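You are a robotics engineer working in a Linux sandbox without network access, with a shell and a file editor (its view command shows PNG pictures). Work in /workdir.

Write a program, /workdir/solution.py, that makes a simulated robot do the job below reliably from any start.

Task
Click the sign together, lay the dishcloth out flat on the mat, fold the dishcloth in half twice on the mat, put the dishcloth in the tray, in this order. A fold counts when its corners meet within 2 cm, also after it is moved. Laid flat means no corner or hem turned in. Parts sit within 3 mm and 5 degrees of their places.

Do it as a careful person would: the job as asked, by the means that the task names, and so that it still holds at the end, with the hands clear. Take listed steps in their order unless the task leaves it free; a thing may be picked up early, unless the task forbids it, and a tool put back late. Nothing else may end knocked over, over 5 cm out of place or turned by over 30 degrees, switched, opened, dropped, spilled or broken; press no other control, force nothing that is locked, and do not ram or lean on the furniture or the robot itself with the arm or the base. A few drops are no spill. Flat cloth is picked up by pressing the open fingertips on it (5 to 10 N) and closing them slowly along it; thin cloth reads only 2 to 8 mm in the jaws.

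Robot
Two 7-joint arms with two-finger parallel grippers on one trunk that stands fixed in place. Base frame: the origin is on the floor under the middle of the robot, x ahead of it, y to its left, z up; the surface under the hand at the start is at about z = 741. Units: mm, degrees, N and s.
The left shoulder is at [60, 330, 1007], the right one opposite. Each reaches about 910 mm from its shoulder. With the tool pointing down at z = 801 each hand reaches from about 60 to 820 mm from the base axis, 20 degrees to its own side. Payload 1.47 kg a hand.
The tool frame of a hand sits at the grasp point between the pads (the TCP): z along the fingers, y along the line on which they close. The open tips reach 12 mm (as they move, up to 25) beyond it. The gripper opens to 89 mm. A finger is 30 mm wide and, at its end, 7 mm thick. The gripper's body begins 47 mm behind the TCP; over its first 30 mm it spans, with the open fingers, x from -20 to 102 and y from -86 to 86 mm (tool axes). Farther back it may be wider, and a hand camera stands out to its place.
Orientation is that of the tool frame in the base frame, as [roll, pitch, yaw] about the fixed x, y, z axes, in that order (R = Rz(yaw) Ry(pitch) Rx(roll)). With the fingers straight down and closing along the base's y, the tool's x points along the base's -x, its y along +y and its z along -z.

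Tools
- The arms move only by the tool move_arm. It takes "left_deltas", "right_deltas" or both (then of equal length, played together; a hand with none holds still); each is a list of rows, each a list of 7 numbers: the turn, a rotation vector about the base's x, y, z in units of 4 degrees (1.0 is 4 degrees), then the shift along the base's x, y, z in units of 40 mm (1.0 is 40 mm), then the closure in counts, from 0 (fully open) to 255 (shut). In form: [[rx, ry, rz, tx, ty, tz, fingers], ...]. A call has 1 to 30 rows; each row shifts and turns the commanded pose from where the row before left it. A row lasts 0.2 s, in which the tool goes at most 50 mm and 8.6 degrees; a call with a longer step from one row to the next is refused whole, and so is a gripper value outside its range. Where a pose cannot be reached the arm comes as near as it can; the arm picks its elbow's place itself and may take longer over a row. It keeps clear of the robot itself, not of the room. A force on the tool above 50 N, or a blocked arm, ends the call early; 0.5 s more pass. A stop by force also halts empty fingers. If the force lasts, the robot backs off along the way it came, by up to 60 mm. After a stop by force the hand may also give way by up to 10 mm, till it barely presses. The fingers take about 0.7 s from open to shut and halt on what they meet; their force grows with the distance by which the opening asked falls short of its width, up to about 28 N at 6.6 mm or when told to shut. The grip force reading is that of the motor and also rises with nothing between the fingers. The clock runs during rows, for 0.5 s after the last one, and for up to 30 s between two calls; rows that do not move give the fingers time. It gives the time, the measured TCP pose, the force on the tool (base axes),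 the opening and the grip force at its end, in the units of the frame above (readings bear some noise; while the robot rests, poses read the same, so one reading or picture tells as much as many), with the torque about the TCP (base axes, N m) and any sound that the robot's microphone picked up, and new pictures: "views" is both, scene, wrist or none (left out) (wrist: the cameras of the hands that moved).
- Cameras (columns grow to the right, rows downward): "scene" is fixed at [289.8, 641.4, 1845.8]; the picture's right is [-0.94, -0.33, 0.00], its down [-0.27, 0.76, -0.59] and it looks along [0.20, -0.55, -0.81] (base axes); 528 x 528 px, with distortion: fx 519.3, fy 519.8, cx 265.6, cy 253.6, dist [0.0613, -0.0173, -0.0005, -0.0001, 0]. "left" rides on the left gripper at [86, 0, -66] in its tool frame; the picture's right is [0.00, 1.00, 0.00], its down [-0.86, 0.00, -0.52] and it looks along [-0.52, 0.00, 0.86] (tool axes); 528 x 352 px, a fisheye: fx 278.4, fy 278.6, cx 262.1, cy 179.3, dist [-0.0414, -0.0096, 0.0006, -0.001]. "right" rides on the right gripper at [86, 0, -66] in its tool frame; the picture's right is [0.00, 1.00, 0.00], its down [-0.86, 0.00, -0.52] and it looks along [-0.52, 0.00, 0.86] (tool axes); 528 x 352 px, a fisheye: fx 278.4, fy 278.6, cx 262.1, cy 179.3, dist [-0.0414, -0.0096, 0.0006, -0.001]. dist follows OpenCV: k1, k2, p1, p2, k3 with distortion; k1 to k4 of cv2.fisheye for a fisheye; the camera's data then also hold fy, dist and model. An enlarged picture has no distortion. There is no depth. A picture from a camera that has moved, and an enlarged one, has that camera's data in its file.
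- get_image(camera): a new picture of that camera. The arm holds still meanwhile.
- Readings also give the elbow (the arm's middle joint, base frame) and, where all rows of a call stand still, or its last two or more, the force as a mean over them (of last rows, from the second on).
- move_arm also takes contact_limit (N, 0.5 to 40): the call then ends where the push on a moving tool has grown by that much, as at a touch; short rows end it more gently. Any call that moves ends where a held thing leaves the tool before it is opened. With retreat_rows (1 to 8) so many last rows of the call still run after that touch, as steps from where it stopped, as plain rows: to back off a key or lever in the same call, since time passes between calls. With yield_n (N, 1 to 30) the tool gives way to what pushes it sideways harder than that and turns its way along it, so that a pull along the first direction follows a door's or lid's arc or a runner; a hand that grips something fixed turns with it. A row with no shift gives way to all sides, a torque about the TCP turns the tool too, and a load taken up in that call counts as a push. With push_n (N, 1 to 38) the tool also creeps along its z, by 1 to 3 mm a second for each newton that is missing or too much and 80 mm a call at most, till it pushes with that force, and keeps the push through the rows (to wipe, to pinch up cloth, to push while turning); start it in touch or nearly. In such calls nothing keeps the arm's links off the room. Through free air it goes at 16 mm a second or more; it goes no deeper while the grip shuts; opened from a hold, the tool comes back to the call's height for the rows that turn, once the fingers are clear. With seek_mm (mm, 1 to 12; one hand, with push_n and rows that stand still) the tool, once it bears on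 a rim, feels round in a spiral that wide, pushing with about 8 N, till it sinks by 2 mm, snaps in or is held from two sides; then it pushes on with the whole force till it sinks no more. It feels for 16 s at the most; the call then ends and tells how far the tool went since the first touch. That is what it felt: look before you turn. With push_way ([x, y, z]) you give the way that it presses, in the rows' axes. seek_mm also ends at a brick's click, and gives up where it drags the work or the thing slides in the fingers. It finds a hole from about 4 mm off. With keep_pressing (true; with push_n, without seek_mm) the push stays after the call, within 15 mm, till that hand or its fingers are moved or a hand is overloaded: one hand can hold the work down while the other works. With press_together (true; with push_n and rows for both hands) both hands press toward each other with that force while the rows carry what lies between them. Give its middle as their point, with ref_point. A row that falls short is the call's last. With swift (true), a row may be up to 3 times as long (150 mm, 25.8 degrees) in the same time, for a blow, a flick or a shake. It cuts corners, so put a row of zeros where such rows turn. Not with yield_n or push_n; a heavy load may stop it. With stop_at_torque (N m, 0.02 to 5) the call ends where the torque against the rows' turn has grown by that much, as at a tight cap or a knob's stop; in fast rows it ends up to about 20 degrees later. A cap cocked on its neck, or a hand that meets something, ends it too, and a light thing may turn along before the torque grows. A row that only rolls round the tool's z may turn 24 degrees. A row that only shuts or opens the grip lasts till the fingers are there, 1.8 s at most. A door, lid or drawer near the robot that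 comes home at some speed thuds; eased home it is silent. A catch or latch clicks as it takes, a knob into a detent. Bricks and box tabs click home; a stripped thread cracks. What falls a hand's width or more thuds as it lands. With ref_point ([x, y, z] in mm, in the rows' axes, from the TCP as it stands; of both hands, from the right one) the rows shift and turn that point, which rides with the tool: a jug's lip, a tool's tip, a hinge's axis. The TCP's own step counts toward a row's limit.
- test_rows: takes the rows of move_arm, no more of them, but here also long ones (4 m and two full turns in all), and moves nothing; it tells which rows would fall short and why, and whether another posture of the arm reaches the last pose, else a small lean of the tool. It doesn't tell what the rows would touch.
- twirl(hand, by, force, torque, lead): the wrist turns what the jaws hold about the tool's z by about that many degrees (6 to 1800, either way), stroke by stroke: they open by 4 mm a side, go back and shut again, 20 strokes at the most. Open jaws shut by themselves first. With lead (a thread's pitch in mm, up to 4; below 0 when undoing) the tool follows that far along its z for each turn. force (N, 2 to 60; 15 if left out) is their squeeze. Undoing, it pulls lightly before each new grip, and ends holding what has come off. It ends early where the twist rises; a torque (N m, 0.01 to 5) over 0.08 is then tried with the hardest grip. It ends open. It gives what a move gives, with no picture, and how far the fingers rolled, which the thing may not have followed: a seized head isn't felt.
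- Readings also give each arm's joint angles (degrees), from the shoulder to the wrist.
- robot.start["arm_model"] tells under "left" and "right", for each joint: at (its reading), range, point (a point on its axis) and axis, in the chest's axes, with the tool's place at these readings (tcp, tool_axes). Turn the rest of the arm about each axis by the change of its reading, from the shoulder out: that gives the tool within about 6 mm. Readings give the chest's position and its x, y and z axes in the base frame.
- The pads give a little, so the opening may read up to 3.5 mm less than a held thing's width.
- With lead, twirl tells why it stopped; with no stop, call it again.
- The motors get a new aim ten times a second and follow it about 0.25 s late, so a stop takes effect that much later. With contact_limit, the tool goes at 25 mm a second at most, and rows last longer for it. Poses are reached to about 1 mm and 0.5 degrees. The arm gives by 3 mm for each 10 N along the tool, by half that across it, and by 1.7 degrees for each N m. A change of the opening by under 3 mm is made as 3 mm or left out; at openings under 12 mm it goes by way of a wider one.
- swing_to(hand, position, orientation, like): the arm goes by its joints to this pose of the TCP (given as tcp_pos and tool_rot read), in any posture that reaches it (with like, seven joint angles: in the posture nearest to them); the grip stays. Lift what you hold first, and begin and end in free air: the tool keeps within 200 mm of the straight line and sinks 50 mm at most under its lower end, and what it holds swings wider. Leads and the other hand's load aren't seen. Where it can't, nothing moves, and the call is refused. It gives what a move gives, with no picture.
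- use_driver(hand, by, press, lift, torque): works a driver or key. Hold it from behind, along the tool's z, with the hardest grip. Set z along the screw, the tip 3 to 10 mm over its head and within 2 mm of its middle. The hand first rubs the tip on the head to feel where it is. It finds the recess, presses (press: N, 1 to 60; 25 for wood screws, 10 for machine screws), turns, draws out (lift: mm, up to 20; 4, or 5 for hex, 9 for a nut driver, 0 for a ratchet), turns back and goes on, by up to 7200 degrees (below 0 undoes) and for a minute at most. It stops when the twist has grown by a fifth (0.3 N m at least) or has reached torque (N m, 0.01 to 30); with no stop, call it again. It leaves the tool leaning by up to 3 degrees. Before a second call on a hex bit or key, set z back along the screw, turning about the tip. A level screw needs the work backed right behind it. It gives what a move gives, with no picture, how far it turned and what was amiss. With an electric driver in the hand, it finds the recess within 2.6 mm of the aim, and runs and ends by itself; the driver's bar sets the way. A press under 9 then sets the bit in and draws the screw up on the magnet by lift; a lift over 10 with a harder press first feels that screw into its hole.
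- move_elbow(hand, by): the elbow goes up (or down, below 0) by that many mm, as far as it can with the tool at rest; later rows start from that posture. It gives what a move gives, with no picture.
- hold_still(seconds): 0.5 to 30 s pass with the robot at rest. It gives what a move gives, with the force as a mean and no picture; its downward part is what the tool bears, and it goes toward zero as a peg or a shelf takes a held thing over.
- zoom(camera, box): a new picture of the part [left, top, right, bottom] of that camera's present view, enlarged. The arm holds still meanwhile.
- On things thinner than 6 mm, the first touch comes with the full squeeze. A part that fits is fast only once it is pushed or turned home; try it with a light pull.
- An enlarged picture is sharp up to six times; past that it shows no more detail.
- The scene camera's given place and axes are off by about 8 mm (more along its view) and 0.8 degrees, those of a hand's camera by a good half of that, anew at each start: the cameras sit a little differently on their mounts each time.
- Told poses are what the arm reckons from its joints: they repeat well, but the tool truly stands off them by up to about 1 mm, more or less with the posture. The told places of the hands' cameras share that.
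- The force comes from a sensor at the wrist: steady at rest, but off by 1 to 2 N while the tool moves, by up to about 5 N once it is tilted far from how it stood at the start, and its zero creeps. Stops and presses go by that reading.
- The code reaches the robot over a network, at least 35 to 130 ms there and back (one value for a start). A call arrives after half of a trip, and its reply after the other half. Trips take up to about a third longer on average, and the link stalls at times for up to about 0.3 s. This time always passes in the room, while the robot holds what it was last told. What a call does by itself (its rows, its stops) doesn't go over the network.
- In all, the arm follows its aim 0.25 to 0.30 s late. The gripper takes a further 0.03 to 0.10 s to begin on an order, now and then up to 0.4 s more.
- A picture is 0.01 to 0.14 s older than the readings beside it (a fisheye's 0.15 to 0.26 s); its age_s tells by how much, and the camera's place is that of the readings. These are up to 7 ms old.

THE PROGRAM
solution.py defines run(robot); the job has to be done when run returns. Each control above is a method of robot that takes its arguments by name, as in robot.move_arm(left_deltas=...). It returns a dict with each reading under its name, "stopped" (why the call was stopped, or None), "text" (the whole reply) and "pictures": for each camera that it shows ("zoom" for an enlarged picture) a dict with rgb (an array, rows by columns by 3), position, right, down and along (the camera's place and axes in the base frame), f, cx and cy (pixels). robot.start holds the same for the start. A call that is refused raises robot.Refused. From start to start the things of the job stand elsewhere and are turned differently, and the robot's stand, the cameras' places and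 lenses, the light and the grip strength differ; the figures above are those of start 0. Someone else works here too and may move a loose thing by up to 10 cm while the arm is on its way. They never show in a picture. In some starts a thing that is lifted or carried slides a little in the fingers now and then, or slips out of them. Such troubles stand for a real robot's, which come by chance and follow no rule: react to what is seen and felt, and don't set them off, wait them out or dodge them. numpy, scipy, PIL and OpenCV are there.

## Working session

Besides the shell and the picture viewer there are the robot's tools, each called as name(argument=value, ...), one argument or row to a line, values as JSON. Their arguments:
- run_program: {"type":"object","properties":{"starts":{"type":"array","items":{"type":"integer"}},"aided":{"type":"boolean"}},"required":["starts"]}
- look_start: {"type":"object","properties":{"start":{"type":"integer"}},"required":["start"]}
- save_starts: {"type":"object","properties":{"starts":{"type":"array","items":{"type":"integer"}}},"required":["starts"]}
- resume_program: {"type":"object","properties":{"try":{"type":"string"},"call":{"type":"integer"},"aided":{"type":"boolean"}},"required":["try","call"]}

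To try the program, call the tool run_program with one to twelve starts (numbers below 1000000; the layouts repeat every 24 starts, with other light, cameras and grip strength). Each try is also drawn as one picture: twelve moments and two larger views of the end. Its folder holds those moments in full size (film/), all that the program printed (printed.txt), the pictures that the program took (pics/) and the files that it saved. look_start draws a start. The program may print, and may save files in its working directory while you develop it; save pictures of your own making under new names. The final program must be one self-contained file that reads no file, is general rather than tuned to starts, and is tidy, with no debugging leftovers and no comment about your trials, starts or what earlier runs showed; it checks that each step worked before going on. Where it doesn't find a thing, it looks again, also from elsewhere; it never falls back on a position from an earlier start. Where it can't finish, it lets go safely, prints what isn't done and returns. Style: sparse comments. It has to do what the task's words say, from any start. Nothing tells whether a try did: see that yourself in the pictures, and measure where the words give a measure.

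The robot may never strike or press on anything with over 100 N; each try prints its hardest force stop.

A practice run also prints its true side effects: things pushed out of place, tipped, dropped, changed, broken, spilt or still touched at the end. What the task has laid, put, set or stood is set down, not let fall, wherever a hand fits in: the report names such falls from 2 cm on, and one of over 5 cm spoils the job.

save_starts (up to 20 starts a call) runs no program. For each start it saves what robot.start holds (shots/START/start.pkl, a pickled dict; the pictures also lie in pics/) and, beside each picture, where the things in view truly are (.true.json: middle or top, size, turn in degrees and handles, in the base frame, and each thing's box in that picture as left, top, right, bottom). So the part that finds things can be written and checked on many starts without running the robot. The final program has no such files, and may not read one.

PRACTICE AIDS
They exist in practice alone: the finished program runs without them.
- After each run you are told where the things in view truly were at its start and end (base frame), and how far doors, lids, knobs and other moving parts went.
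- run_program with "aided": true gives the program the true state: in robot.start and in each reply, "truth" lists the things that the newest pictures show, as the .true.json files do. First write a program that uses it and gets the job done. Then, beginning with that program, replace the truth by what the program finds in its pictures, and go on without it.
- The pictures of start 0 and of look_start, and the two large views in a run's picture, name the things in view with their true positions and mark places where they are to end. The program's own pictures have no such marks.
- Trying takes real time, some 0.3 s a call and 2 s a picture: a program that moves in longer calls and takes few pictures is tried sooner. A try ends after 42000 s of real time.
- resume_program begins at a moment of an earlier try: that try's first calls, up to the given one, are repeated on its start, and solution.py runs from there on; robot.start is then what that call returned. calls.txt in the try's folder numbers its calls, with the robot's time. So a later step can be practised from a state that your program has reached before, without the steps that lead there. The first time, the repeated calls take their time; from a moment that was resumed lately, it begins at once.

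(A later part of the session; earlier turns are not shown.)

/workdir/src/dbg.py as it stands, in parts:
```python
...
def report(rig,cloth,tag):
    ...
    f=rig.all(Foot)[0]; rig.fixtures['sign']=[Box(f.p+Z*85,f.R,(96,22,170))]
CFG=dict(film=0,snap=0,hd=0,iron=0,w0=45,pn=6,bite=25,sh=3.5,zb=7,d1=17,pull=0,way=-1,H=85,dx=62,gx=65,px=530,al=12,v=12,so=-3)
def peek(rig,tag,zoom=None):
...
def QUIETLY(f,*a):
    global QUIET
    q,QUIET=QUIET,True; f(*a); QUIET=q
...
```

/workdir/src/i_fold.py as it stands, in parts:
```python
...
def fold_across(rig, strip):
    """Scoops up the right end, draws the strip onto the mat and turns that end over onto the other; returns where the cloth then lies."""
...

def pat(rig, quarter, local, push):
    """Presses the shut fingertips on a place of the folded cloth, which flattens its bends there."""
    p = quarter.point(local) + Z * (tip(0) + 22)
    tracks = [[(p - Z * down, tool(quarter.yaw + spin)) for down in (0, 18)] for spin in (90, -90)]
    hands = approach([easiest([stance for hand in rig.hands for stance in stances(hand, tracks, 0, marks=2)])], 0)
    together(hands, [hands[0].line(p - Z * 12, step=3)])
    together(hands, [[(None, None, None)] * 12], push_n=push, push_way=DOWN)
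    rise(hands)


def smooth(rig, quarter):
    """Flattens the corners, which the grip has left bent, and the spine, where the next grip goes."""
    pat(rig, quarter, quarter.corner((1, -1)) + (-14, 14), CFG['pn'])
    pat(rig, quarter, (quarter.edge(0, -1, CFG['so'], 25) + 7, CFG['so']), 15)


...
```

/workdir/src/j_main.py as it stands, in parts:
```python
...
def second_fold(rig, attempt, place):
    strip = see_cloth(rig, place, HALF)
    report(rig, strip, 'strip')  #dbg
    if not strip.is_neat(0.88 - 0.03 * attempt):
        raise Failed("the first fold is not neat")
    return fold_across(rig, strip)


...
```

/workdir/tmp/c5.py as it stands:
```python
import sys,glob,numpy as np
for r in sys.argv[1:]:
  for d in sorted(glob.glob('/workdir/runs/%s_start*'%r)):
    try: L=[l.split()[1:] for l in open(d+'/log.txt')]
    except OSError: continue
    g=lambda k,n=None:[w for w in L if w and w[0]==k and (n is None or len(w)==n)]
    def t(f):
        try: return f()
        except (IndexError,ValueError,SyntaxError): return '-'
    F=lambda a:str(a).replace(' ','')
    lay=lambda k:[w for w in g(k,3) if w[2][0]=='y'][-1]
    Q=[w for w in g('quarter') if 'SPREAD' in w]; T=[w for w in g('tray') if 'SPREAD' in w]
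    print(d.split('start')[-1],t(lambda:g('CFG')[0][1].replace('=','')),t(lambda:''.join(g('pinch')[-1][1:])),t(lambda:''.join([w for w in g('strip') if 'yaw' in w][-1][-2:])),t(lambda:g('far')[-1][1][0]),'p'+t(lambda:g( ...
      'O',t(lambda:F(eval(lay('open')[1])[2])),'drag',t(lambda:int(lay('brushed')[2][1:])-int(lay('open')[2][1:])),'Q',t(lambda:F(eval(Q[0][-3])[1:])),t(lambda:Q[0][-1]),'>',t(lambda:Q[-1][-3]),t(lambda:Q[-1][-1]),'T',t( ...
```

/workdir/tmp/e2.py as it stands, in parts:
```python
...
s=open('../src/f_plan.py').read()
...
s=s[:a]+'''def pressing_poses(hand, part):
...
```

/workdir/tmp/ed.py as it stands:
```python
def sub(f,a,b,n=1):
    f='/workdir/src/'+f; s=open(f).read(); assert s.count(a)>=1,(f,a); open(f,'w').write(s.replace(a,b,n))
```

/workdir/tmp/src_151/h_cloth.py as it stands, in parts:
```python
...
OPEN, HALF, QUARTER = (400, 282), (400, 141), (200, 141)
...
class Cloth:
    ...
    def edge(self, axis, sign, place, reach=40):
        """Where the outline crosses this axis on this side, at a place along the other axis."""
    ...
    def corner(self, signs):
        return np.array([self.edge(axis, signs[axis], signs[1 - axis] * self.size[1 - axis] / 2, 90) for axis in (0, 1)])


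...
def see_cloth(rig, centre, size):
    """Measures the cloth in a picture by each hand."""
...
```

run_program(
  starts=[72,79,76,86,95,77,80,85,94,75,82,78],
  aided=true,
)

```text
start 72: the program ran to its end; ended at 315 s after 172 calls; force stops 0; side effects: none; picture: runs/152_start72/film.png
truly, at the start (base frame, mm): card frame middle [678.0, -317.0, 769.0], turned -164.0 degrees; offer card middle [693.0, 149.0, 778.0], turned -87.0 degrees; header clip middle [689.0, 272.0, 755.0], turned 82.0 degrees; sign post middle [685.0, -209.0, 749.0], turned 176.0 degrees; sign post middle [670.0, -111.0, 749.0], turned 98.0 degrees; dishcloth middle [458.0, 253.0, 739.0], its own corners [[316.0, 462.0, 741.0], [273.0, 199.0, 674.0], [592.0, 52.0, 742.0], [691.0, 315.0, 741.0]], 100% lying open; mat top [490.0, -100.0, 741.0], turned -90.0 degrees; show tray top [545.0, -543.0, 744.0], turned -80.0 degrees
truly, at the end (base frame, mm): card frame middle [678.0, -317.0, 769.0], turned -164.0 degrees; offer card middle [693.0, 149.0, 778.0], turned -87.0 degrees; header clip middle [689.0, 272.0, 755.0], turned 82.0 degrees; sign post middle [685.0, -209.0, 749.0], turned 86.0 degrees; sign post middle [670.0, -111.0, 749.0], turned 98.0 degrees; dishcloth middle [545.0, -521.0, 751.0], its own corners [[578.0, -422.0, 770.0], [557.0, -420.0, 782.0], [563.0, -419.0, 781.0], [565.0, -420.0, 774.0]], 27% lying open; mat top [490.0, -100.0, 741.0], turned -90.0 degrees; show tray top [545.0, -543.0, 744.0], turned -80.0 degrees; tray middle [545.0, -543.0, 771.0], turned -80.0 degrees

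start 79: the program ran to its end; ended at 403 s after 220 calls; force stops 0; side effects: none; picture: runs/152_start79/film.png
truly, at the start (base frame, mm): card frame middle [712.0, -244.0, 768.0], turned 175.0 degrees; offer card middle [581.0, 219.0, 778.0], turned -60.0 degrees; header clip middle [592.0, 334.0, 755.0], turned -137.0 degrees; sign post middle [651.0, -147.0, 749.0], turned -98.0 degrees; sign post middle [597.0, -94.0, 749.0], turned 95.0 degrees; dishcloth middle [361.0, 337.0, 739.0], its own corners [[212.0, 542.0, 741.0], [173.0, 276.0, 679.0], [502.0, 141.0, 742.0], [592.0, 407.0, 741.0]], 100% lying open; mat top [390.0, -50.0, 741.0], turned -90.0 degrees; show tray top [499.0, -434.0, 744.0], turned -95.0 degrees; card block middle [579.0, 218.0, 750.0], turned -60.0 degrees; sign foot middle [615.0, 50.0, 752.0], turned -90.0 degrees; leaflet middle [812.0, 90.0, 873.0], turned -90.0 degrees
truly, at the end (base frame, mm): card frame middle [712.0, -244.0, 768.0], turned 175.0 degrees; offer card middle [581.0, 219.0, 778.0], turned -60.0 degrees; header clip middle [585.0, 335.0, 755.0], turned -144.0 degrees; sign post middle [651.0, -147.0, 749.0], turned -98.0 degrees; sign post middle [597.0, -94.0, 749.0], turned 95.0 degrees; dishcloth middle [435.0, -410.0, 751.0], its own corners [[475.0, -316.0, 778.0], [462.0, -312.0, 779.0], [467.0, -312.0, 778.0], [470.0, -313.0, 775.0]], 26% lying open; mat top [390.0, -50.0, 741.0], turned -90.0 degrees; show tray top [499.0, -434.0, 744.0], turned -95.0 degrees; tray middle [499.0, -434.0, 771.0], turned -95.0 degrees
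Trying again: not all layers of the cloth were taken.

start 76: the program ran to its end; ended at 313 s after 172 calls; force stops 0; side effects: none; picture: runs/152_start76/film.png
truly, at the start (base frame, mm): card frame middle [619.0, -209.0, 769.0], turned 18.0 degrees; offer card middle [644.0, 78.0, 778.0], turned -92.0 degrees; header clip middle [706.0, 148.0, 755.0], turned 96.0 degrees; sign post middle [659.0, -328.0, 749.0], turned 115.0 degrees; sign post middle [742.0, -320.0, 749.0], turned -153.0 degrees; dishcloth middle [402.0, 270.0, 739.0], its own corners [[249.0, 472.0, 741.0], [223.0, 204.0, 671.0], [547.0, 77.0, 742.0], [631.0, 345.0, 741.0]], 100% lying open; mat top [440.0, -150.0, 741.0], turned -90.0 degrees; show tray top [490.0, -585.0, 744.0], turned -92.0 degrees
truly, at the end (base frame, mm): card frame middle [619.0, -209.0, 769.0], turned 18.0 degrees; offer card middle [644.0, 78.0, 778.0], turned -92.0 degrees; header clip middle [706.0, 148.0, 755.0], turned 96.0 degrees; sign post middle [659.0, -328.0, 749.0], turned 115.0 degrees; sign post middle [742.0, -320.0, 749.0], turned -153.0 degrees; dishcloth middle [422.0, -561.0, 751.0], its own corners [[495.0, -477.0, 760.0], [483.0, -471.0, 769.0], [481.0, -469.0, 771.0], [485.0, -471.0, 766.0]], 27% lying open; mat top [440.0, -150.0, 741.0], turned -90.0 degrees; show tray top [490.0, -585.0, 744.0], turned -92.0 degrees; tray middle [490.0, -585.0, 771.0], turned -92.0 degrees

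start 86: the program ran to its end; ended at 279 s after 154 calls; force stops 0; side effects: none; picture: runs/152_start86/film.png
truly, at the start (base frame, mm): card frame middle [751.0, -263.0, 768.0], turned -141.0 degrees; offer card middle [763.0, 161.0, 778.0], turned -71.0 degrees; header clip middle [779.0, 326.0, 755.0], turned -79.0 degrees; sign post middle [690.0, 205.0, 749.0], turned -34.0 degrees; sign post middle [721.0, -60.0, 749.0], turned 54.0 degrees; dishcloth middle [510.0, 308.0, 739.0], its own corners [[378.0, 523.0, 741.0], [322.0, 264.0, 675.0], [637.0, 106.0, 742.0], [741.0, 358.0, 741.0]], 100% lying open; mat top [540.0, -50.0, 741.0], turned -90.0 degrees; show tray top [629.0, -493.0, 744.0], turned -84.0 degrees
truly, at the end (base frame, mm): card frame middle [751.0, -263.0, 768.0], turned -141.0 degrees; offer card middle [763.0, 161.0, 778.0], turned -71.0 degrees; header clip middle [779.0, 326.0, 755.0], turned -79.0 degrees; sign post middle [690.0, 205.0, 749.0], turned -34.0 degrees; sign post middle [721.0, -60.0, 749.0], turned 54.0 degrees; dishcloth middle [575.0, -477.0, 751.0], its own corners [[628.0, -385.0, 769.0], [625.0, -383.0, 765.0], [629.0, -379.0, 766.0], [620.0, -378.0, 769.0]], 25% lying open; mat top [540.0, -50.0, 741.0], turned -90.0 degrees; show tray top [629.0, -494.0, 744.0], turned -84.0 degrees; tray middle [629.0, -494.0, 772.0], turned -84.0 degrees

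start 95: the program ran to its end; ended at 286 s after 158 calls; force stops 0; side effects: none; picture: runs/152_start95/film.png
truly, at the start (base frame, mm): card frame middle [769.0, -265.0, 768.0], turned -172.0 degrees; offer card middle [757.0, 193.0, 778.0], turned -61.0 degrees; header clip middle [639.0, 404.0, 755.0], turned -21.0 degrees; sign post middle [698.0, -104.0, 749.0], turned 169.0 degrees; sign post middle [768.0, 85.0, 749.0], turned 62.0 degrees; dishcloth middle [460.0, 263.0, 740.0], its own corners [[267.0, 393.0, 703.0], [269.0, 113.0, 731.0], [666.0, 141.0, 741.0], [633.0, 399.0, 772.0]], 100% lying open; mat top [490.0, -50.0, 741.0], turned -90.0 degrees; show tray top [537.0, -486.0, 744.0], turned -103.0 degrees; tray middle [537.0, -486.0, 771.0], turned -103.0 degrees; card block middle [756.0, 192.0, 750.0], turned -61.0 degrees; sign foot middle [715.0, 50.0, 752.0], turned -90.0 degrees
truly, at the end (base frame, mm): card frame middle [769.0, -265.0, 768.0], turned -172.0 degrees; offer card middle [757.0, 193.0, 778.0], turned -61.0 degrees; header clip middle [639.0, 404.0, 755.0], turned -21.0 degrees; sign post middle [698.0, -104.0, 749.0], turned 169.0 degrees; sign post middle [768.0, 85.0, 749.0], turned 62.0 degrees; dishcloth middle [473.0, -456.0, 751.0], its own corners [[539.0, -370.0, 770.0], [534.0, -369.0, 769.0], [533.0, -366.0, 772.0], [536.0, -367.0, 768.0]], 26% lying open; mat top [490.0, -50.0, 741.0], turned -90.0 degrees; show tray top [537.0, -486.0, 744.0], turned -103.0 degrees; tray middle [537.0, -486.0, 771.0], turned -103.0 degrees

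start 77: the program ran to its end; ended at 462 s after 264 calls; force stops 0; side effects: none; picture: runs/152_start77/film.png
truly, at the start (base frame, mm): card frame middle [683.0, -55.0, 768.0], turned -178.0 degrees; offer card middle [697.0, 162.0, 778.0], turned -103.0 degrees; header clip middle [634.0, 251.0, 755.0], turned 95.0 degrees; sign post middle [738.0, -223.0, 749.0], turned 125.0 degrees; sign post middle [677.0, -166.0, 749.0], turned -86.0 degrees; dishcloth middle [400.0, 307.0, 739.0], its own corners [[221.0, 406.0, 675.0], [227.0, 132.0, 738.0], [622.0, 213.0, 741.0], [561.0, 488.0, 741.0]], 100% lying open; mat top [440.0, -50.0, 741.0], turned -90.0 degrees; show tray top [524.0, -487.0, 744.0], turned -81.0 degrees; sign foot middle [665.0, 50.0, 752.0], turned -90.0 degrees; card block middle [696.0, 162.0, 750.0], turned -103.0 degrees; tray middle [524.0, -487.0, 771.0], turned -81.0 degrees
truly, at the end (base frame, mm): card frame middle [683.0, -55.0, 768.0], turned -178.0 degrees; offer card middle [697.0, 162.0, 778.0], turned -103.0 degrees; header clip middle [634.0, 251.0, 755.0], turned 95.0 degrees; sign post middle [738.0, -223.0, 749.0], turned 125.0 degrees; sign post middle [677.0, -166.0, 749.0], turned -86.0 degrees; dishcloth middle [519.0, -472.0, 750.0], its own corners [[577.0, -379.0, 753.0], [562.0, -370.0, 763.0], [570.0, -370.0, 761.0], [567.0, -369.0, 760.0]], 26% lying open; mat top [440.0, -50.0, 741.0], turned -90.0 degrees; show tray top [524.0, -487.0, 744.0], turned -81.0 degrees; tray middle [524.0, -487.0, 771.0], turned -81.0 degrees
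Trying again: not all layers of the cloth were taken.
Trying again: not all layers of the cloth were taken.

start 80: the program ran to its end; ended at 476 s after 253 calls; force stops 0; side effects: none; picture: runs/152_start80/film.png
truly, at the start (base frame, mm): card frame middle [684.0, -127.0, 768.0], turned -114.0 degrees; offer card middle [679.0, 257.0, 778.0], turned -88.0 degrees; header clip middle [702.0, 403.0, 755.0], turned 6.0 degrees; sign post middle [610.0, 261.0, 749.0], turned -27.0 degrees; sign post middle [803.0, -183.0, 749.0], turned 130.0 degrees; dishcloth middle [409.0, 314.0, 740.0], its own corners [[273.0, 526.0, 741.0], [222.0, 265.0, 677.0], [545.0, 121.0, 742.0], [633.0, 347.0, 741.0]], 97% lying open; mat top [440.0, 0.0, 741.0], turned -90.0 degrees; show tray top [522.0, -421.0, 744.0], turned -87.0 degrees; card block middle [677.0, 256.0, 750.0], turned -88.0 degrees; sign foot middle [665.0, 100.0, 752.0], turned -90.0 degrees; tray middle [522.0, -421.0, 771.0], turned -87.0 degrees
truly, at the end (base frame, mm): card frame middle [684.0, -127.0, 768.0], turned -114.0 degrees; offer card middle [679.0, 257.0, 778.0], turned -88.0 degrees; header clip middle [702.0, 403.0, 755.0], turned 6.0 degrees; sign post middle [610.0, 261.0, 749.0], turned -27.0 degrees; sign post middle [803.0, -183.0, 749.0], turned 130.0 degrees; dishcloth middle [460.0, -407.0, 751.0], its own corners [[519.0, -314.0, 757.0], [508.0, -310.0, 765.0], [515.0, -310.0, 764.0], [513.0, -309.0, 762.0]], 26% lying open; mat top [440.0, 0.0, 741.0], turned -90.0 degrees; show tray top [522.0, -421.0, 744.0], turned -87.0 degrees; tray middle [522.0, -421.0, 771.0], turned -87.0 degrees
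Trying again: not all layers of the cloth were taken.

start 85: the program ran to its end; ended at 406 s after 223 calls; force stops 0; side effects: none; picture: runs/152_start85/film.png
truly, at the start (base frame, mm): card frame middle [709.0, -202.0, 768.0], turned -128.0 degrees; offer card middle [615.0, 223.0, 778.0], turned -64.0 degrees; header clip middle [547.0, 405.0, 755.0], turned 57.0 degrees; sign post middle [599.0, -66.0, 775.0], turned -109.0 degrees; sign post middle [591.0, -142.0, 749.0], turned -141.0 degrees; dishcloth middle [373.0, 349.0, 742.0], its own corners [[222.0, 549.0, 741.0], [165.0, 282.0, 697.0], [521.0, 160.0, 742.0], [585.0, 426.0, 751.0]], 100% lying open; mat top [390.0, -50.0, 741.0], turned -90.0 degrees; show tray top [501.0, -437.0, 744.0], turned -84.0 degrees; card block middle [613.0, 223.0, 750.0], turned -64.0 degrees; sign foot middle [615.0, 50.0, 752.0], turned -90.0 degrees; tray middle [501.0, -437.0, 771.0], turned -84.0 degrees; leaflet middle [774.0, 87.0, 873.0], turned -91.0 degrees
truly, at the end (base frame, mm): card frame middle [709.0, -202.0, 768.0], turned -128.0 degrees; offer card middle [615.0, 223.0, 778.0], turned -64.0 degrees; header clip middle [547.0, 405.0, 755.0], turned 57.0 degrees; sign post middle [599.0, -66.0, 775.0], turned -109.0 degrees; sign post middle [591.0, -142.0, 749.0], turned -141.0 degrees; dishcloth middle [442.0, -425.0, 751.0], its own corners [[488.0, -326.0, 764.0], [474.0, -324.0, 772.0], [477.0, -324.0, 770.0], [478.0, -324.0, 767.0]], 27% lying open; mat top [390.0, -50.0, 741.0], turned -90.0 degrees; show tray top [501.0, -437.0, 744.0], turned -84.0 degrees; tray middle [501.0, -437.0, 771.0], turned -84.0 degrees
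Trying again: not all layers of the cloth were taken.

start 94: the program ran to its end; ended at 309 s after 163 calls; force stops 0; side effects: none; picture: runs/152_start94/film.png
truly, at the start (base frame, mm): card frame middle [702.0, -204.0, 768.0], turned -170.0 degrees; offer card middle [639.0, 302.0, 778.0], turned -62.0 degrees; header clip middle [679.0, 409.0, 755.0], turned 107.0 degrees; sign post middle [761.0, -99.0, 749.0], turned -139.0 degrees; sign post middle [645.0, -81.0, 749.0], turned -127.0 degrees; dishcloth middle [405.0, 338.0, 739.0], its own corners [[227.0, 515.0, 731.0], [223.0, 237.0, 686.0], [576.0, 168.0, 742.0], [620.0, 446.0, 741.0]], 100% lying open; mat top [440.0, 0.0, 741.0], turned -90.0 degrees; show tray top [540.0, -423.0, 744.0], turned -98.0 degrees; card block middle [637.0, 301.0, 750.0], turned -62.0 degrees; tray middle [540.0, -423.0, 771.0], turned -98.0 degrees; sign foot middle [665.0, 100.0, 752.0], turned -90.0 degrees
truly, at the end (base frame, mm): card frame middle [702.0, -204.0, 768.0], turned -170.0 degrees; offer card middle [639.0, 302.0, 778.0], turned -62.0 degrees; header clip middle [679.0, 409.0, 755.0], turned 107.0 degrees; sign post middle [761.0, -99.0, 749.0], turned -139.0 degrees; sign post middle [645.0, -81.0, 749.0], turned -127.0 degrees; dishcloth middle [470.0, -399.0, 751.0], its own corners [[522.0, -305.0, 768.0], [512.0, -305.0, 771.0], [518.0, -300.0, 775.0], [521.0, -303.0, 770.0]], 26% lying open; mat top [440.0, 0.0, 741.0], turned -90.0 degrees; show tray top [540.0, -423.0, 744.0], turned -98.0 degrees; tray middle [540.0, -423.0, 771.0], turned -98.0 degrees

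start 75: the program ran to its end; ended at 390 s after 214 calls; force stops 0; side effects: none; picture: runs/152_start75/film.png
truly, at the start (base frame, mm): card frame middle [620.0, -316.0, 769.0], turned -156.0 degrees; offer card middle [679.0, 106.0, 778.0], turned -88.0 degrees; header clip middle [637.0, 122.0, 755.0], turned -90.0 degrees; sign post middle [657.0, -143.0, 749.0], turned 165.0 degrees; sign post middle [663.0, -226.0, 749.0], turned -94.0 degrees; dishcloth middle [408.0, 213.0, 740.0], its own corners [[218.0, 345.0, 702.0], [217.0, 64.0, 725.0], [614.0, 87.0, 741.0], [593.0, 368.0, 741.0]], 100% lying open; mat top [440.0, -150.0, 741.0], turned -90.0 degrees; show tray top [544.0, -545.0, 744.0], turned -101.0 degrees; card block middle [677.0, 106.0, 750.0], turned -88.0 degrees; sign foot middle [665.0, -50.0, 752.0], turned -90.0 degrees; leaflet middle [838.0, -18.0, 873.0], turned -98.0 degrees
truly, at the end (base frame, mm): card frame middle [620.0, -316.0, 769.0], turned -156.0 degrees; offer card middle [679.0, 106.0, 778.0], turned -88.0 degrees; header clip middle [637.0, 122.0, 755.0], turned -90.0 degrees; sign post middle [657.0, -143.0, 749.0], turned 165.0 degrees; sign post middle [663.0, -226.0, 749.0], turned -94.0 degrees; dishcloth middle [484.0, -517.0, 751.0], its own corners [[529.0, -422.0, 778.0], [519.0, -420.0, 780.0], [521.0, -421.0, 777.0], [525.0, -424.0, 768.0]], 26% lying open; mat top [440.0, -150.0, 741.0], turned -90.0 degrees; show tray top [544.0, -545.0, 744.0], turned -101.0 degrees; tray middle [544.0, -545.0, 771.0], turned -101.0 degrees
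Trying again: not all layers of the cloth were taken.

start 82: the program ran to its end; ended at 277 s after 155 calls; force stops 0; side effects: none; picture: runs/152_start82/film.png
truly, at the start (base frame, mm): card frame middle [700.0, -240.0, 768.0], turned -79.0 degrees; offer card middle [743.0, 162.0, 778.0], turned -100.0 degrees; header clip middle [721.0, 269.0, 755.0], turned -3.0 degrees; sign post middle [676.0, -98.0, 750.0], turned -20.0 degrees; sign post middle [767.0, -70.0, 749.0], turned 109.0 degrees; dishcloth middle [461.0, 312.0, 740.0], its own corners [[267.0, 431.0, 698.0], [274.0, 153.0, 736.0], [673.0, 198.0, 741.0], [637.0, 477.0, 741.0]], 100% lying open; mat top [490.0, -50.0, 741.0], turned -90.0 degrees; show tray top [592.0, -472.0, 744.0], turned -91.0 degrees; sign foot middle [715.0, 50.0, 752.0], turned -90.0 degrees
truly, at the end (base frame, mm): card frame middle [700.0, -240.0, 768.0], turned -79.0 degrees; offer card middle [743.0, 162.0, 778.0], turned -100.0 degrees; header clip middle [721.0, 269.0, 755.0], turned -3.0 degrees; sign post middle [676.0, -98.0, 750.0], turned -20.0 degrees; sign post middle [767.0, -70.0, 749.0], turned 109.0 degrees; dishcloth middle [513.0, -450.0, 752.0], its own corners [[569.0, -359.0, 764.0], [541.0, -354.0, 780.0], [555.0, -352.0, 780.0], [557.0, -354.0, 773.0]], 26% lying open; mat top [490.0, -50.0, 741.0], turned -90.0 degrees; show tray top [592.0, -472.0, 744.0], turned -91.0 degrees; tray middle [592.0, -472.0, 771.0], turned -91.0 degrees

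start 78: the program ran to its end; ended at 309 s after 164 calls; force stops 0; side effects: none; picture: runs/152_start78/film.png
truly, at the start (base frame, mm): card frame middle [730.0, -184.0, 768.0], turned 11.0 degrees; offer card middle [705.0, 273.0, 778.0], turned -88.0 degrees; header clip middle [632.0, 271.0, 755.0], turned 58.0 degrees; sign post middle [732.0, 163.0, 749.0], turned -108.0 degrees; sign post middle [698.0, 32.0, 749.0], turned -12.0 degrees; dishcloth middle [421.0, 375.0, 740.0], its own corners [[241.0, 553.0, 741.0], [213.0, 275.0, 709.0], [593.0, 205.0, 742.0], [638.0, 483.0, 741.0]], 100% lying open; mat top [440.0, 50.0, 741.0], turned -90.0 degrees; show tray top [475.0, -394.0, 744.0], turned -90.0 degrees; tray middle [475.0, -394.0, 771.0], turned -90.0 degrees; sign foot middle [665.0, 150.0, 752.0], turned -90.0 degrees; card block middle [703.0, 273.0, 750.0], turned -88.0 degrees
truly, at the end (base frame, mm): card frame middle [730.0, -184.0, 768.0], turned 11.0 degrees; offer card middle [705.0, 273.0, 778.0], turned -88.0 degrees; header clip middle [632.0, 271.0, 755.0], turned 58.0 degrees; sign post middle [732.0, 163.0, 749.0], turned -108.0 degrees; sign post middle [698.0, 32.0, 749.0], turned -12.0 degrees; dishcloth middle [428.0, -374.0, 750.0], its own corners [[482.0, -282.0, 764.0], [468.0, -278.0, 776.0], [471.0, -276.0, 775.0], [474.0, -277.0, 771.0]], 27% lying open; mat top [440.0, 50.0, 741.0], turned -90.0 degrees; show tray top [475.0, -394.0, 744.0], turned -90.0 degrees; tray middle [475.0, -394.0, 771.0], turned -90.0 degrees
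```

```bash
cd /workdir && python3 tmp/c5.py 152; for s in 79 77 80 85 75; do echo == $s; grep -E "scoop|miss|quarter m" runs/152_start$s/log.txt | tail -n +3 | cut -c1-130; done
```

```text
72 so9 [2.4,6.5] [-1,-4][6,-6] r p0 sc 8/6 6/4 O [14,-17,21] drag 0 Q [[8,1,2],[14,-7,14]] 21 > [[0,-4,-1],[8,0,2],[14,-6,13]] 20 T [[-1,-2,-7],[6,2,1],[-12,-9,-11]] 24 m0.92
75 so18 [2.3,2.3] [-2,-5][6,-7] r p25 sc 7/6 3/3 7/4 O [10,-4,14] drag 2 Q [[3,0,2],[7,7,7]] 16 > [[-1,-4,-1],[2,-1,2],[0,1,8]] 10 T [[-3,-4,-9],[2,1,3],[-8,-3,1]] 14 m0.87
76 so9 [2.3,2.3] [-3,-1][3,-7] r p3 sc 8/7 7/4 O [5,-7,16] drag 2 Q [[-1,0,1],[9,12,8]] 20 > [[-2,-1,-2],[0,0,1],[4,8,6]] 13 T [[-4,-2,-5],[-2,-2,-2],[-14,-8,-11]] 20 m0.95
77 so18 [2.4,2.4] [-1,-6][5,-7] r p0 sc 7/5 6/2 4/2 4/3 O [11,-6,11] drag 1 Q [[3,-2,2],[9,3,4]] 13 > [[0,-6,-1],[3,-1,2],[-6,-10,4]] 13 T [[3,1,-1],[8,1,2],[-6,-10,-8]] 20 m0.88
78 so18 [2.4,2.4] [-1,-5][5,-7] l p0 sc 6/6 7/3 O [7,-5,15] drag 20 Q [[2,1,1],[6,1,9]] 14 > [[0,-5,-1],[1,2,1],[5,1,7]] 11 T [[-3,-2,-4],[3,-1,1],[-10,-8,-11]] 19 m0.92
79 so18 [2.4,2.4] [-2,-2][5,-7] r p24 sc 8/6 6/2 7/3 O [9,-10,18] drag 2 Q [[5,1,2],[8,6,11]] 18 > [[-2,-2,-1],[4,2,1],[1,-5,11]] 13 T [[-3,-2,-3],[5,1,1],[-7,-6,0]] 14 m0.88
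80 so9 [2.4,4.0] [0,-6][5,-8] r p0 sc 8/6 6/2 4/3 O [4,-15,18] drag 2 Q [[2,-4,2],[9,6,11]] 20 > [[-1,-6,-1],[1,-4,2],[-6,-7,7]] 12 T [[2,1,-2],[7,1,1],[-3,-5,-7]] 14 m0.89
82 so9 [2.4,2.4] [-2,-5][4,-7] r p0 sc 11/10 6/3 O [14,-106,6] drag 0 Q [[13,-2,2],[21,-104,6]] 107 > [[-1,-5,-1],[13,-3,2],[15,-101,8]] 102 T [[-2,-2,-7],[14,0,0],[-13,-9,-16]] 33 m0.92
85 so18 [2.3,2.3] [-2,-4][4,-6] r p16 sc 9/7 3/2 3/3 O [9,-11,17] drag 2 Q [[3,0,2],[10,6,12]] 20 > [[-1,-4,-1],[3,0,2],[4,-1,11]] 14 T [[-1,0,-3],[3,1,2],[-10,-5,-6]] 16 m0.89
86 so18 [2.5,2.5] [1,-7][4,-7] r p0 sc 8/6 5/4 O [9,-14,18] drag 0 Q [[5,-2,2],[9,-6,13]] 17 > [[2,-7,-1],[6,-3,2],[9,-8,12]] 17 T [[9,3,3],[5,-3,-1],[2,-6,3]] 11 m0.87
94 so9 [2.3,2.3] [-1,-6][5,-7] r p0 sc 7/6 4/3 O [13,-9,13] drag 2 Q [[6,-3,2],[12,6,7]] 19 > [[0,-6,-1],[4,-4,2],[1,-1,5]] 8 T [[-2,-3,-5],[7,-4,-4],[-3,-6,-7]] 10 m0.88
95 so9 [2.5,2.5] [0,-5][4,-8] r p2 sc 9/6 4/4 O [4,-13,16] drag 3 Q [[1,-4,2],[8,5,10]] 17 > [[0,-5,-2],[1,-4,1],[-1,-1,8]] 11 T [[-3,-1,-4],[-1,-3,-3],[-6,-4,-2]] 7 m0.88
== 79
#77 miss -2.6 roll 1.63 [ 420.8 -194.   764. ] [-4.1 -1.1 10.5]
#79 scoop 8.1 6.3
#108 quarter m0.95 a1.00 yaw 98 [[-2,-2,-1],[5,1,2],[8,6,11]] SPREAD 18
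#136 quarter m0.94 a1.00 yaw 98 [[-2,-2,-1],[4,2,2],[5,4,10]] SPREAD 14
#141 miss -5.6 roll 4.87 [389.7 -45.7 767.2] [-1.7 -2.2  9.1]
#142 miss -5.9 roll 4.59 [389.7 -45.5 767.1] [-2.1 -2.7 11.4]
#143 miss -3.1 roll 4.29 [389.7 -45.6 767.2] [-1.7 -2.3  9.2]
#145 scoop 6.0 2.4
#147 FAILED not all layers of the cloth were taken < scoop put_away into_tray persist do_cloth
#164 quarter m0.93 a0.99 yaw 98 [[-2,-2,-1],[4,3,1],[2,-5,13]] SPREAD 15
#194 quarter m0.93 a0.99 yaw 96 [[-2,-2,-1],[4,2,1],[1,-5,11]] SPREAD 13
#199 miss -4.8 roll 4.53 [380.4 -38.  766.8] [-2.1 -2.4  9.4]
#200 miss -4.8 roll 4.29 [380.4 -37.9 766.8] [-2.6 -2.8 11.2]
#201 miss 0.4 roll 4.05 [380.4 -37.6 766.6] [-1.9 -2.9 11. ]
#203 scoop 6.9 3.3
== 77
#103 quarter m0.97 a1.02 yaw 102 [[0,-6,-1],[3,-2,2],[9,3,4]] SPREAD 13
#126 quarter m0.95 a1.01 yaw 102 [[0,-5,-1],[2,-2,2],[2,0,4]] SPREAD 8
#131 miss 0.8 roll 4.87 [436.6 -45.1 767.3] [-2.6 -2.8 10.5]
#133 scoop 6.5 2.0
#135 FAILED not all layers of the cloth were taken < scoop put_away into_tray persist do_cloth
#152 quarter m0.94 a1.01 yaw 102 [[0,-6,-1],[2,-2,2],[-5,-12,4]] SPREAD 14
#182 quarter m0.95 a1.02 yaw 102 [[-1,-6,-1],[1,-2,2],[-6,-12,4]] SPREAD 14
#187 miss -4.7 roll 4.53 [436.  -32.9 767. ] [-4.2 -3.  10.5]
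#188 miss -4.4 roll 4.30 [436.  -32.9 767. ] [-4.4 -2.9 10.5]
#189 miss 2.6 roll 4.08 [436.  -32.5 766.9] [-4.  -1.7 11.5]
#191 scoop 3.7 2.4
#193 FAILED not all layers of the cloth were taken < scoop put_away into_tray persist do_cloth
#210 quarter m0.94 a1.01 yaw 100 [[0,-5,-1],[2,-2,2],[-7,-10,4]] SPREAD 13
#240 quarter m0.96 a1.03 yaw 100 [[0,-6,-1],[3,-1,2],[-6,-10,4]] SPREAD 13
#245 miss 0.7 roll 4.23 [430.5 -24.8 766.6] [-3.9 -3.5 10.7]
#247 scoop 3.7 3.1
== 80
#112 miss 0.3 roll 1.62 [ 473.  -174.6  764.2] [-3.8 -1.3 11.2]
#114 scoop 7.6 6.0
#143 quarter m0.96 a1.01 yaw 98 [[0,-6,-1],[2,-4,2],[9,6,11]] SPREAD 20
#173 quarter m0.96 a1.02 yaw 98 [[0,-6,-1],[1,-4,2],[-3,-1,8]] SPREAD 10
#178 miss -3.3 roll 4.87 [452.5  12.6 767.4] [-3.1 -3.5 11.1]
#180 scoop 6.0 2.4
#182 FAILED not all layers of the cloth were taken < scoop put_away into_tray persist do_cloth
#199 quarter m0.95 a1.01 yaw 100 [[0,-6,-1],[1,-4,2],[-6,-8,7]] SPREAD 12
#229 quarter m0.95 a1.02 yaw 100 [[-1,-6,-1],[1,-4,2],[-6,-7,7]] SPREAD 12
#234 miss -3.7 roll 4.53 [449.6  18.3 767.1] [-3.  -3.5 11.4]
#236 scoop 3.6 3.2
== 85
#97 scoop 8.8 6.8
#125 quarter m0.95 a1.00 yaw 102 [[-1,-3,-1],[3,0,2],[10,6,12]] SPREAD 20
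#151 quarter m0.94 a1.00 yaw 100 [[-1,-4,-1],[3,0,2],[4,1,11]] SPREAD 14
#156 miss -3.3 roll 4.87 [389.2 -48.5 767.7] [-2.1 -1.9  8.7]
#158 scoop 3.2 2.3
#160 FAILED not all layers of the cloth were taken < scoop put_away into_tray persist do_cloth
#176 quarter m0.91 a0.97 yaw 104 [[-1,-3,-1],[3,0,2],[4,0,11]] SPREAD 14
#199 quarter m0.94 a0.99 yaw 102 [[-1,-4,-1],[3,0,2],[4,-1,11]] SPREAD 14
#204 miss -2.8 roll 4.53 [382.3 -42.2 767.3] [-1.9 -2.1  9. ]
#206 scoop 3.2 2.9
== 75
#111 quarter m0.95 a1.00 yaw 96 [[-1,-4,-1],[3,0,2],[7,7,7]] SPREAD 16
#135 quarter m0.94 a0.99 yaw 96 [[0,-5,-1],[3,-1,2],[2,1,7]] SPREAD 10
#140 miss 1.2 roll 4.87 [ 436.6 -142.   767.5] [-4.2 -2.1 10.4]
#142 scoop 3.3 2.6
#144 FAILED not all layers of the cloth were taken < scoop put_away into_tray persist do_cloth
#164 quarter m0.89 a0.95 yaw 98 [[0,-4,-1],[2,-2,2],[1,1,8]] SPREAD 10
#188 quarter m0.92 a0.98 yaw 98 [[-1,-4,-1],[2,-1,2],[0,1,8]] SPREAD 10
#193 miss -3.9 roll 4.53 [ 435.9 -142.7  767.2] [-1.3 -2.2  9.1]
#195 scoop 6.9 4.0
```

```bash
cd /workdir && cat pk.sh; ls runs/152_start72/pics | tail -n 12; rm -f tmp/a.png; ./pk.sh 4 400 "-2:" "*_zoom.png" runs/152_start72 runs/152_start76 runs/152_start78 runs/152_start95 runs/152_start82 runs/152_start94
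```

```text
#!/bin/bash
# pk.sh cols glob... : last matching picture(s) of each run
cd /workdir; rm -f tmp/a.png; python3 - "$@" <<'P'
import sys,glob,cv2,numpy as np
exec(open('tmp/lib.py').read().split('def save')[1].split('def closeups')[0].join(['def save','']))
cols,W,sl,pat=int(sys.argv[1]),int(sys.argv[2]),sys.argv[3],sys.argv[4]; ims=[]
for d in sys.argv[5:]:
    for f in eval('sorted(glob.glob(d+"/pics/"+pat))[%s]'%sl):
        im=np.uint8(255*(cv2.imread(f)[...,::-1]/255)**.8).copy(); cv2.putText(im,d.split('start')[-1]+' '+f.split('/')[-1][:-4],(5,22),0,.7,(255,0,255),2); ims.append(im)
save('a.png',ims,cols,W)
P
185_scene.json
185_scene.png
188_scene.json
188_scene.png
196_right.json
196_right.png
199_right.json
199_right.png
200_scene.json
200_scene.png
201_zoom.json
201_zoom.png
```

View /workdir/tmp/a.png

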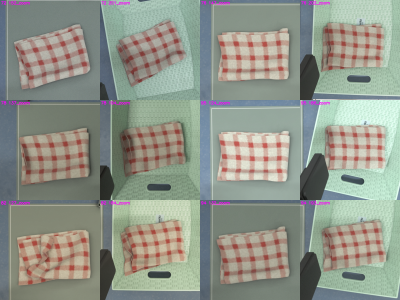

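```bash
cd /workdir && ./pk.sh 4 1500 "-2:" "*_zoom.png" runs/152_start72 runs/152_start76 runs/152_start78 runs/152_start95 runs/152_start82 runs/152_start94
```

```text
(no output)
```

View /workdir/tmp/a.png

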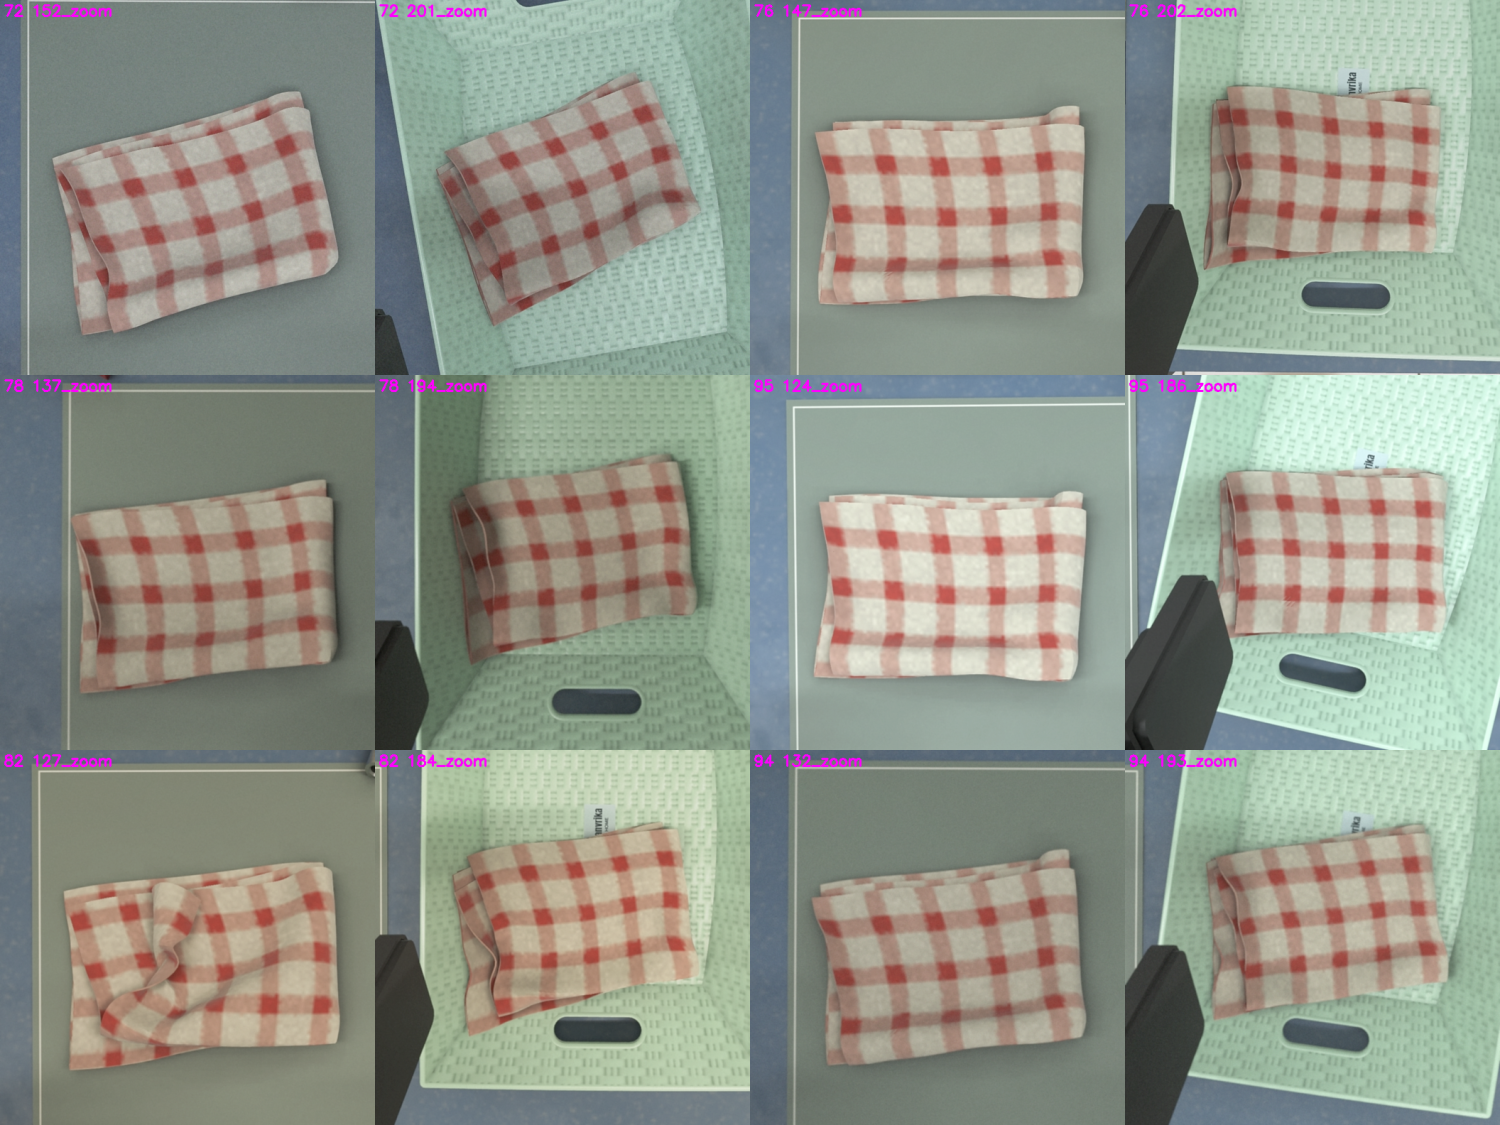

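```bash
cd /workdir && cat > tmp/c6.py <<'E'
import sys,glob,numpy as np
F=lambda a:str(np.array(a).tolist()).replace(' ','')
for r in sys.argv[1:]:
  for d in sorted(glob.glob('/workdir/runs/%s_start*'%r)):
    try:
      L=[l.split()[1:] for l in open(d+'/log.txt')]
      g=lambda k,n=None:[w for w in L if w and w[0]==k and (n is None or len(w)==n)]
      Q=[w for w in g('quarter') if 'SPREAD' in w]; T=[w for w in g('tray') if 'SPREAD' in w]
      st=[eval(Q[0][-3]),eval(Q[-1][-3]),eval(g('s',3)[-1][1]),eval(g('c',3)[-1][1]),eval(T[-1][-3])]
      print(d.split('/')[-1].replace('_start',':'),g('CFG')[0][1][:14],'%.0f/%.0f'%tuple(map(float,g('scoop')[-1][1:3])),'yaw',Q[-1][4],'hd',g('way')[-1][-1],'c3-c2',*[F(np.subtract(s[2],s[1])) for s in st],'c2',F(st[1][1]),F(st[4][1]),T[-1][-1])
    except Exception as e: pass
E
python3 tmp/c6.py 150 151 152
```

```text
150:72 o1=42,off=0,zb 6/3 yaw 105 hd -81 c3-c2 [2,-4,11] [1,-3,8] [-1,-6,8] [-20,-6,-9] [-20,-7,-9] c2 [9,-2,2] [9,-3,-3] 23
150:74 o1=42,off=0,zb 4/4 yaw 101 hd -85 c3-c2 [2,1,9] [0,1,7] [1,-1,7] [-4,1,1] [-4,0,1] c2 [2,-2,2] [3,-4,-5] 7
150:75 o1=42,off=-5,z 4/4 yaw 98 hd -86 c3-c2 [5,6,3] [3,6,6] [1,4,6] [-1,3,6] [-1,4,6] c2 [-15,-4,0] [-10,-7,-8] 15
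150:76 o1=50,off=-5,z 13/12 yaw 92 hd -93 c3-c2 [10,10,8] [9,10,7] [6,8,7] [-1,9,8] [1,9,8] c2 [3,0,2] [-1,-20,-9] 22
150:77 o1=42,off=5,zb 7/5 yaw 105 hd -81 c3-c2 [6,9,9] [3,8,5] [1,4,6] [-1,6,6] [0,6,6] c2 [4,-6,2] [-7,-14,-17] 23
150:78 o1=42,off=-5,z 8/4 yaw 96 hd -90 c3-c2 [11,-10,12] [9,-6,8] [5,-11,9] [1,-10,2] [1,-9,2] c2 [-12,14,0] [-18,3,6] 24
150:79 o1=50,off=5,zb 12/6 yaw 98 hd -87 c3-c2 [7,9,8] [6,8,7] [4,6,8] [0,5,6] [1,5,6] c2 [1,-1,2] [-14,-10,-11] 20
150:83 o1=42,off=0,zb 7/3 yaw 100 hd -84 c3-c2 [4,-2,4] [3,-1,6] [2,-2,6] [-6,-3,-3] [-6,-3,-4] c2 [3,2,2] [5,-1,0] 8
150:90 o1=42,off=-5,z 5/4 yaw 88 hd -88 c3-c2 [14,28,14] [10,28,10] [12,28,9] [2,-24,-9] [3,-24,-10] c2 [5,-79,7] [6,4,8] 64
150:91 o1=42,off=0,zb 6/6 yaw 90 hd -94 c3-c2 [6,12,7] [6,12,4] [3,9,5] [0,7,7] [1,7,7] c2 [2,-1,2] [2,-9,-7] 12
151:72 snap=1,iron=7 4/3 yaw 100 hd -81 c3-c2 [6,-4,12] [1,-5,8] [1,-6,9] [-25,-4,-11] [-24,-7,-11] c2 [10,-2,1] [8,-3,-2] 27
151:75 snap=1,hd=15 4/4 yaw 98 hd -87 c3-c2 [2,0,12] [2,3,7] [1,-1,7] [-3,0,3] [-3,0,3] c2 [3,-1,2] [3,-4,-5] 7
151:76 snap=1,hd=15 6/5 yaw 90 hd -93 c3-c2 [8,9,7] [7,9,5] [4,7,5] [1,5,8] [1,5,8] c2 [1,-1,2] [-7,-11,-10] 17
151:77 snap=1,d1=10 3/3 yaw 105 hd -81 c3-c2 [8,11,6] [5,10,5] [-3,-1,6] [-13,-7,-8] [-11,-7,-8] c2 [1,0,2] [3,0,1] 16
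151:79 snap=1,iron=7 7/4 yaw 92 hd -85 c3-c2 [5,-6,8] [0,-3,5] [-7,-11,6] [-13,-4,-10] [-12,-6,-10] c2 [6,-1,2] [7,0,1] 17
151:80 snap=1,hd=15 3/3 yaw 96 hd -88 c3-c2 [13,-4,12] [-1,-3,2] [-3,-5,4] [-11,-7,-6] [-11,-6,-7] c2 [2,0,3] [7,-1,1] 15
151:82 snap=1,d1=10 7/4 yaw 98 hd -88 c3-c2 [5,7,9] [4,8,7] [1,6,7] [-4,4,7] [-3,4,7] c2 [2,6,1] [-4,3,6] 27
151:85 snap=1,d1=10 4/4 yaw 102 hd -84 c3-c2 [4,-5,9] [2,-2,8] [1,-4,6] [-9,-4,-6] [-9,-4,-6] c2 [6,3,1] [6,0,1] 12
151:86 snap=1,iron=7 4/4 yaw 102 hd -84 c3-c2 [7,7,6] [-1,3,4] [-1,3,5] [-3,1,3] [-4,2,3] c2 [3,-1,2] [5,-6,-3] 9
151:94 snap=1,d1=10 5/4 yaw 95 hd -88 c3-c2 [6,6,2] [3,5,3] [-4,-2,3] [-9,-4,-2] [-9,-3,-2] c2 [7,5,2] [13,0,0] 18
151:95 snap=1,iron=7 3/3 yaw 88 hd -95 c3-c2 [9,10,8] [-1,4,5] [-1,-2,6] [-8,-4,-3] [-8,-4,-3] c2 [3,-3,2] [11,0,0] 13
152:72 so=9 6/4 yaw 102 hd -81 c3-c2 [6,-8,12] [6,-6,11] [5,-7,10] [-20,-5,-12] [-18,-11,-12] c2 [8,0,2] [6,2,1] 24
152:75 so=18 7/4 yaw 98 hd -83 c3-c2 [4,7,5] [-2,2,6] [-1,2,6] [-10,-3,-2] [-10,-4,-2] c2 [2,-1,2] [2,1,3] 14
152:76 so=9 7/4 yaw 90 hd -93 c3-c2 [10,12,7] [4,8,5] [2,2,5] [-12,-6,-9] [-12,-6,-9] c2 [0,0,1] [-2,-2,-2] 20
152:77 so=18 4/3 yaw 100 hd -81 c3-c2 [6,5,2] [-9,-9,2] [-11,-12,2] [-14,-11,-10] [-14,-11,-10] c2 [3,-1,2] [8,1,2] 20
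152:78 so=18 7/3 yaw 98 hd -90 c3-c2 [4,0,8] [4,-1,6] [4,-1,6] [-12,-5,-12] [-13,-7,-12] c2 [1,2,1] [3,-1,1] 19
152:79 so=18 7/3 yaw 96 hd -82 c3-c2 [3,5,9] [-3,-7,10] [-5,-7,10] [-11,-7,0] [-12,-7,-1] c2 [4,2,1] [5,1,1] 14
152:80 so=9 4/3 yaw 100 hd -88 c3-c2 [7,10,9] [-7,-3,5] [-8,-9,6] [-10,-7,-8] [-10,-6,-8] c2 [1,-4,2] [7,1,1] 14
152:82 so=9 6/3 yaw 96 hd -86 c3-c2 [8,-102,4] [2,-98,6] [-5,-97,8] [-27,-7,-16] [-27,-9,-16] c2 [13,-3,2] [14,0,0] 33
152:85 so=18 3/3 yaw 102 hd -82 c3-c2 [7,6,10] [1,-1,9] [1,-1,9] [-13,-5,-8] [-13,-6,-8] c2 [3,0,2] [3,1,2] 16
152:86 so=18 5/4 yaw 98 hd -81 c3-c2 [4,-4,11] [3,-5,10] [3,-5,10] [-3,-4,5] [-3,-3,4] c2 [6,-3,2] [5,-3,-1] 11
152:94 so=9 4/3 yaw 96 hd -87 c3-c2 [6,9,5] [-3,3,3] [-5,1,3] [-9,-1,-3] [-10,-2,-3] c2 [4,-4,2] [7,-4,-4] 10
152:95 so=9 4/4 yaw 88 hd -93 c3-c2 [7,9,8] [-2,3,7] [-3,2,7] [-5,0,1] [-5,-1,1] c2 [1,-4,1] [-1,-3,-3] 7
```

```bash
cd /workdir/tmp && python3 - <<'E'
from ed import sub
sub('i_fold.py','def pat(rig, quarter, local, push):','def pat(rig, quarter, local, push, spins=(90, -90)):')
sub('i_fold.py','for down in (0, 18)] for spin in (90, -90)]','for down in (0, 18)] for spin in spins]')
sub('i_fold.py','''    pat(rig, quarter, quarter.corner((1, -1)) + (-14, 14), CFG['pn'])
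''','''    for along in CFG['cq']: pat(rig, quarter, (along, quarter.edge(1, 1, along, 30) - 8), 15, (0, 180)); QUIETLY(laid, rig, 'cq', -np.cross(quarter.R[:, 0], Z), quarter.R[:, 0])  #dbg
    pat(rig, quarter, quarter.corner((1, -1)) + (-14, 14), CFG['pn'])
''')
sub('j_main.py','''    return fold_across(rig, strip)''','''    for along in CFG['cs']: pat(rig, strip, (along, strip.edge(1, 1, along, 30) - 8), 15, (0, 180)); report(rig, strip, 'strip')  #dbg
    if CFG['cs']: strip = see_cloth(rig, place, HALF)  #dbg
    return fold_across(rig, strip)''')
sub('dbg.py','CFG=dict(','CFG=dict(cq=(),cs=(),')
E
cd ..; cat > dev/cfgs.txt <<'E'
72 so=4,cq=(82,30,-25)
79 so=4,cq=(82,)
76 so=4,cq=(82,30,-25)
86 so=4,cs=(-180,-130,-75)
95 so=4,cq=(82,)
77 so=4,cs=(-180,-130,-75)
80 so=4,cq=(82,30,-25)
85 so=4,cs=(-180,-130,-75)
94 so=4,cq=(82,)
75 so=4,cq=(82,30,-25)
82 so=4,cs=(-180,-130,-75)
78 so=4,cq=(82,)
E
./mk.sh e69
```

```text
(no output)
```

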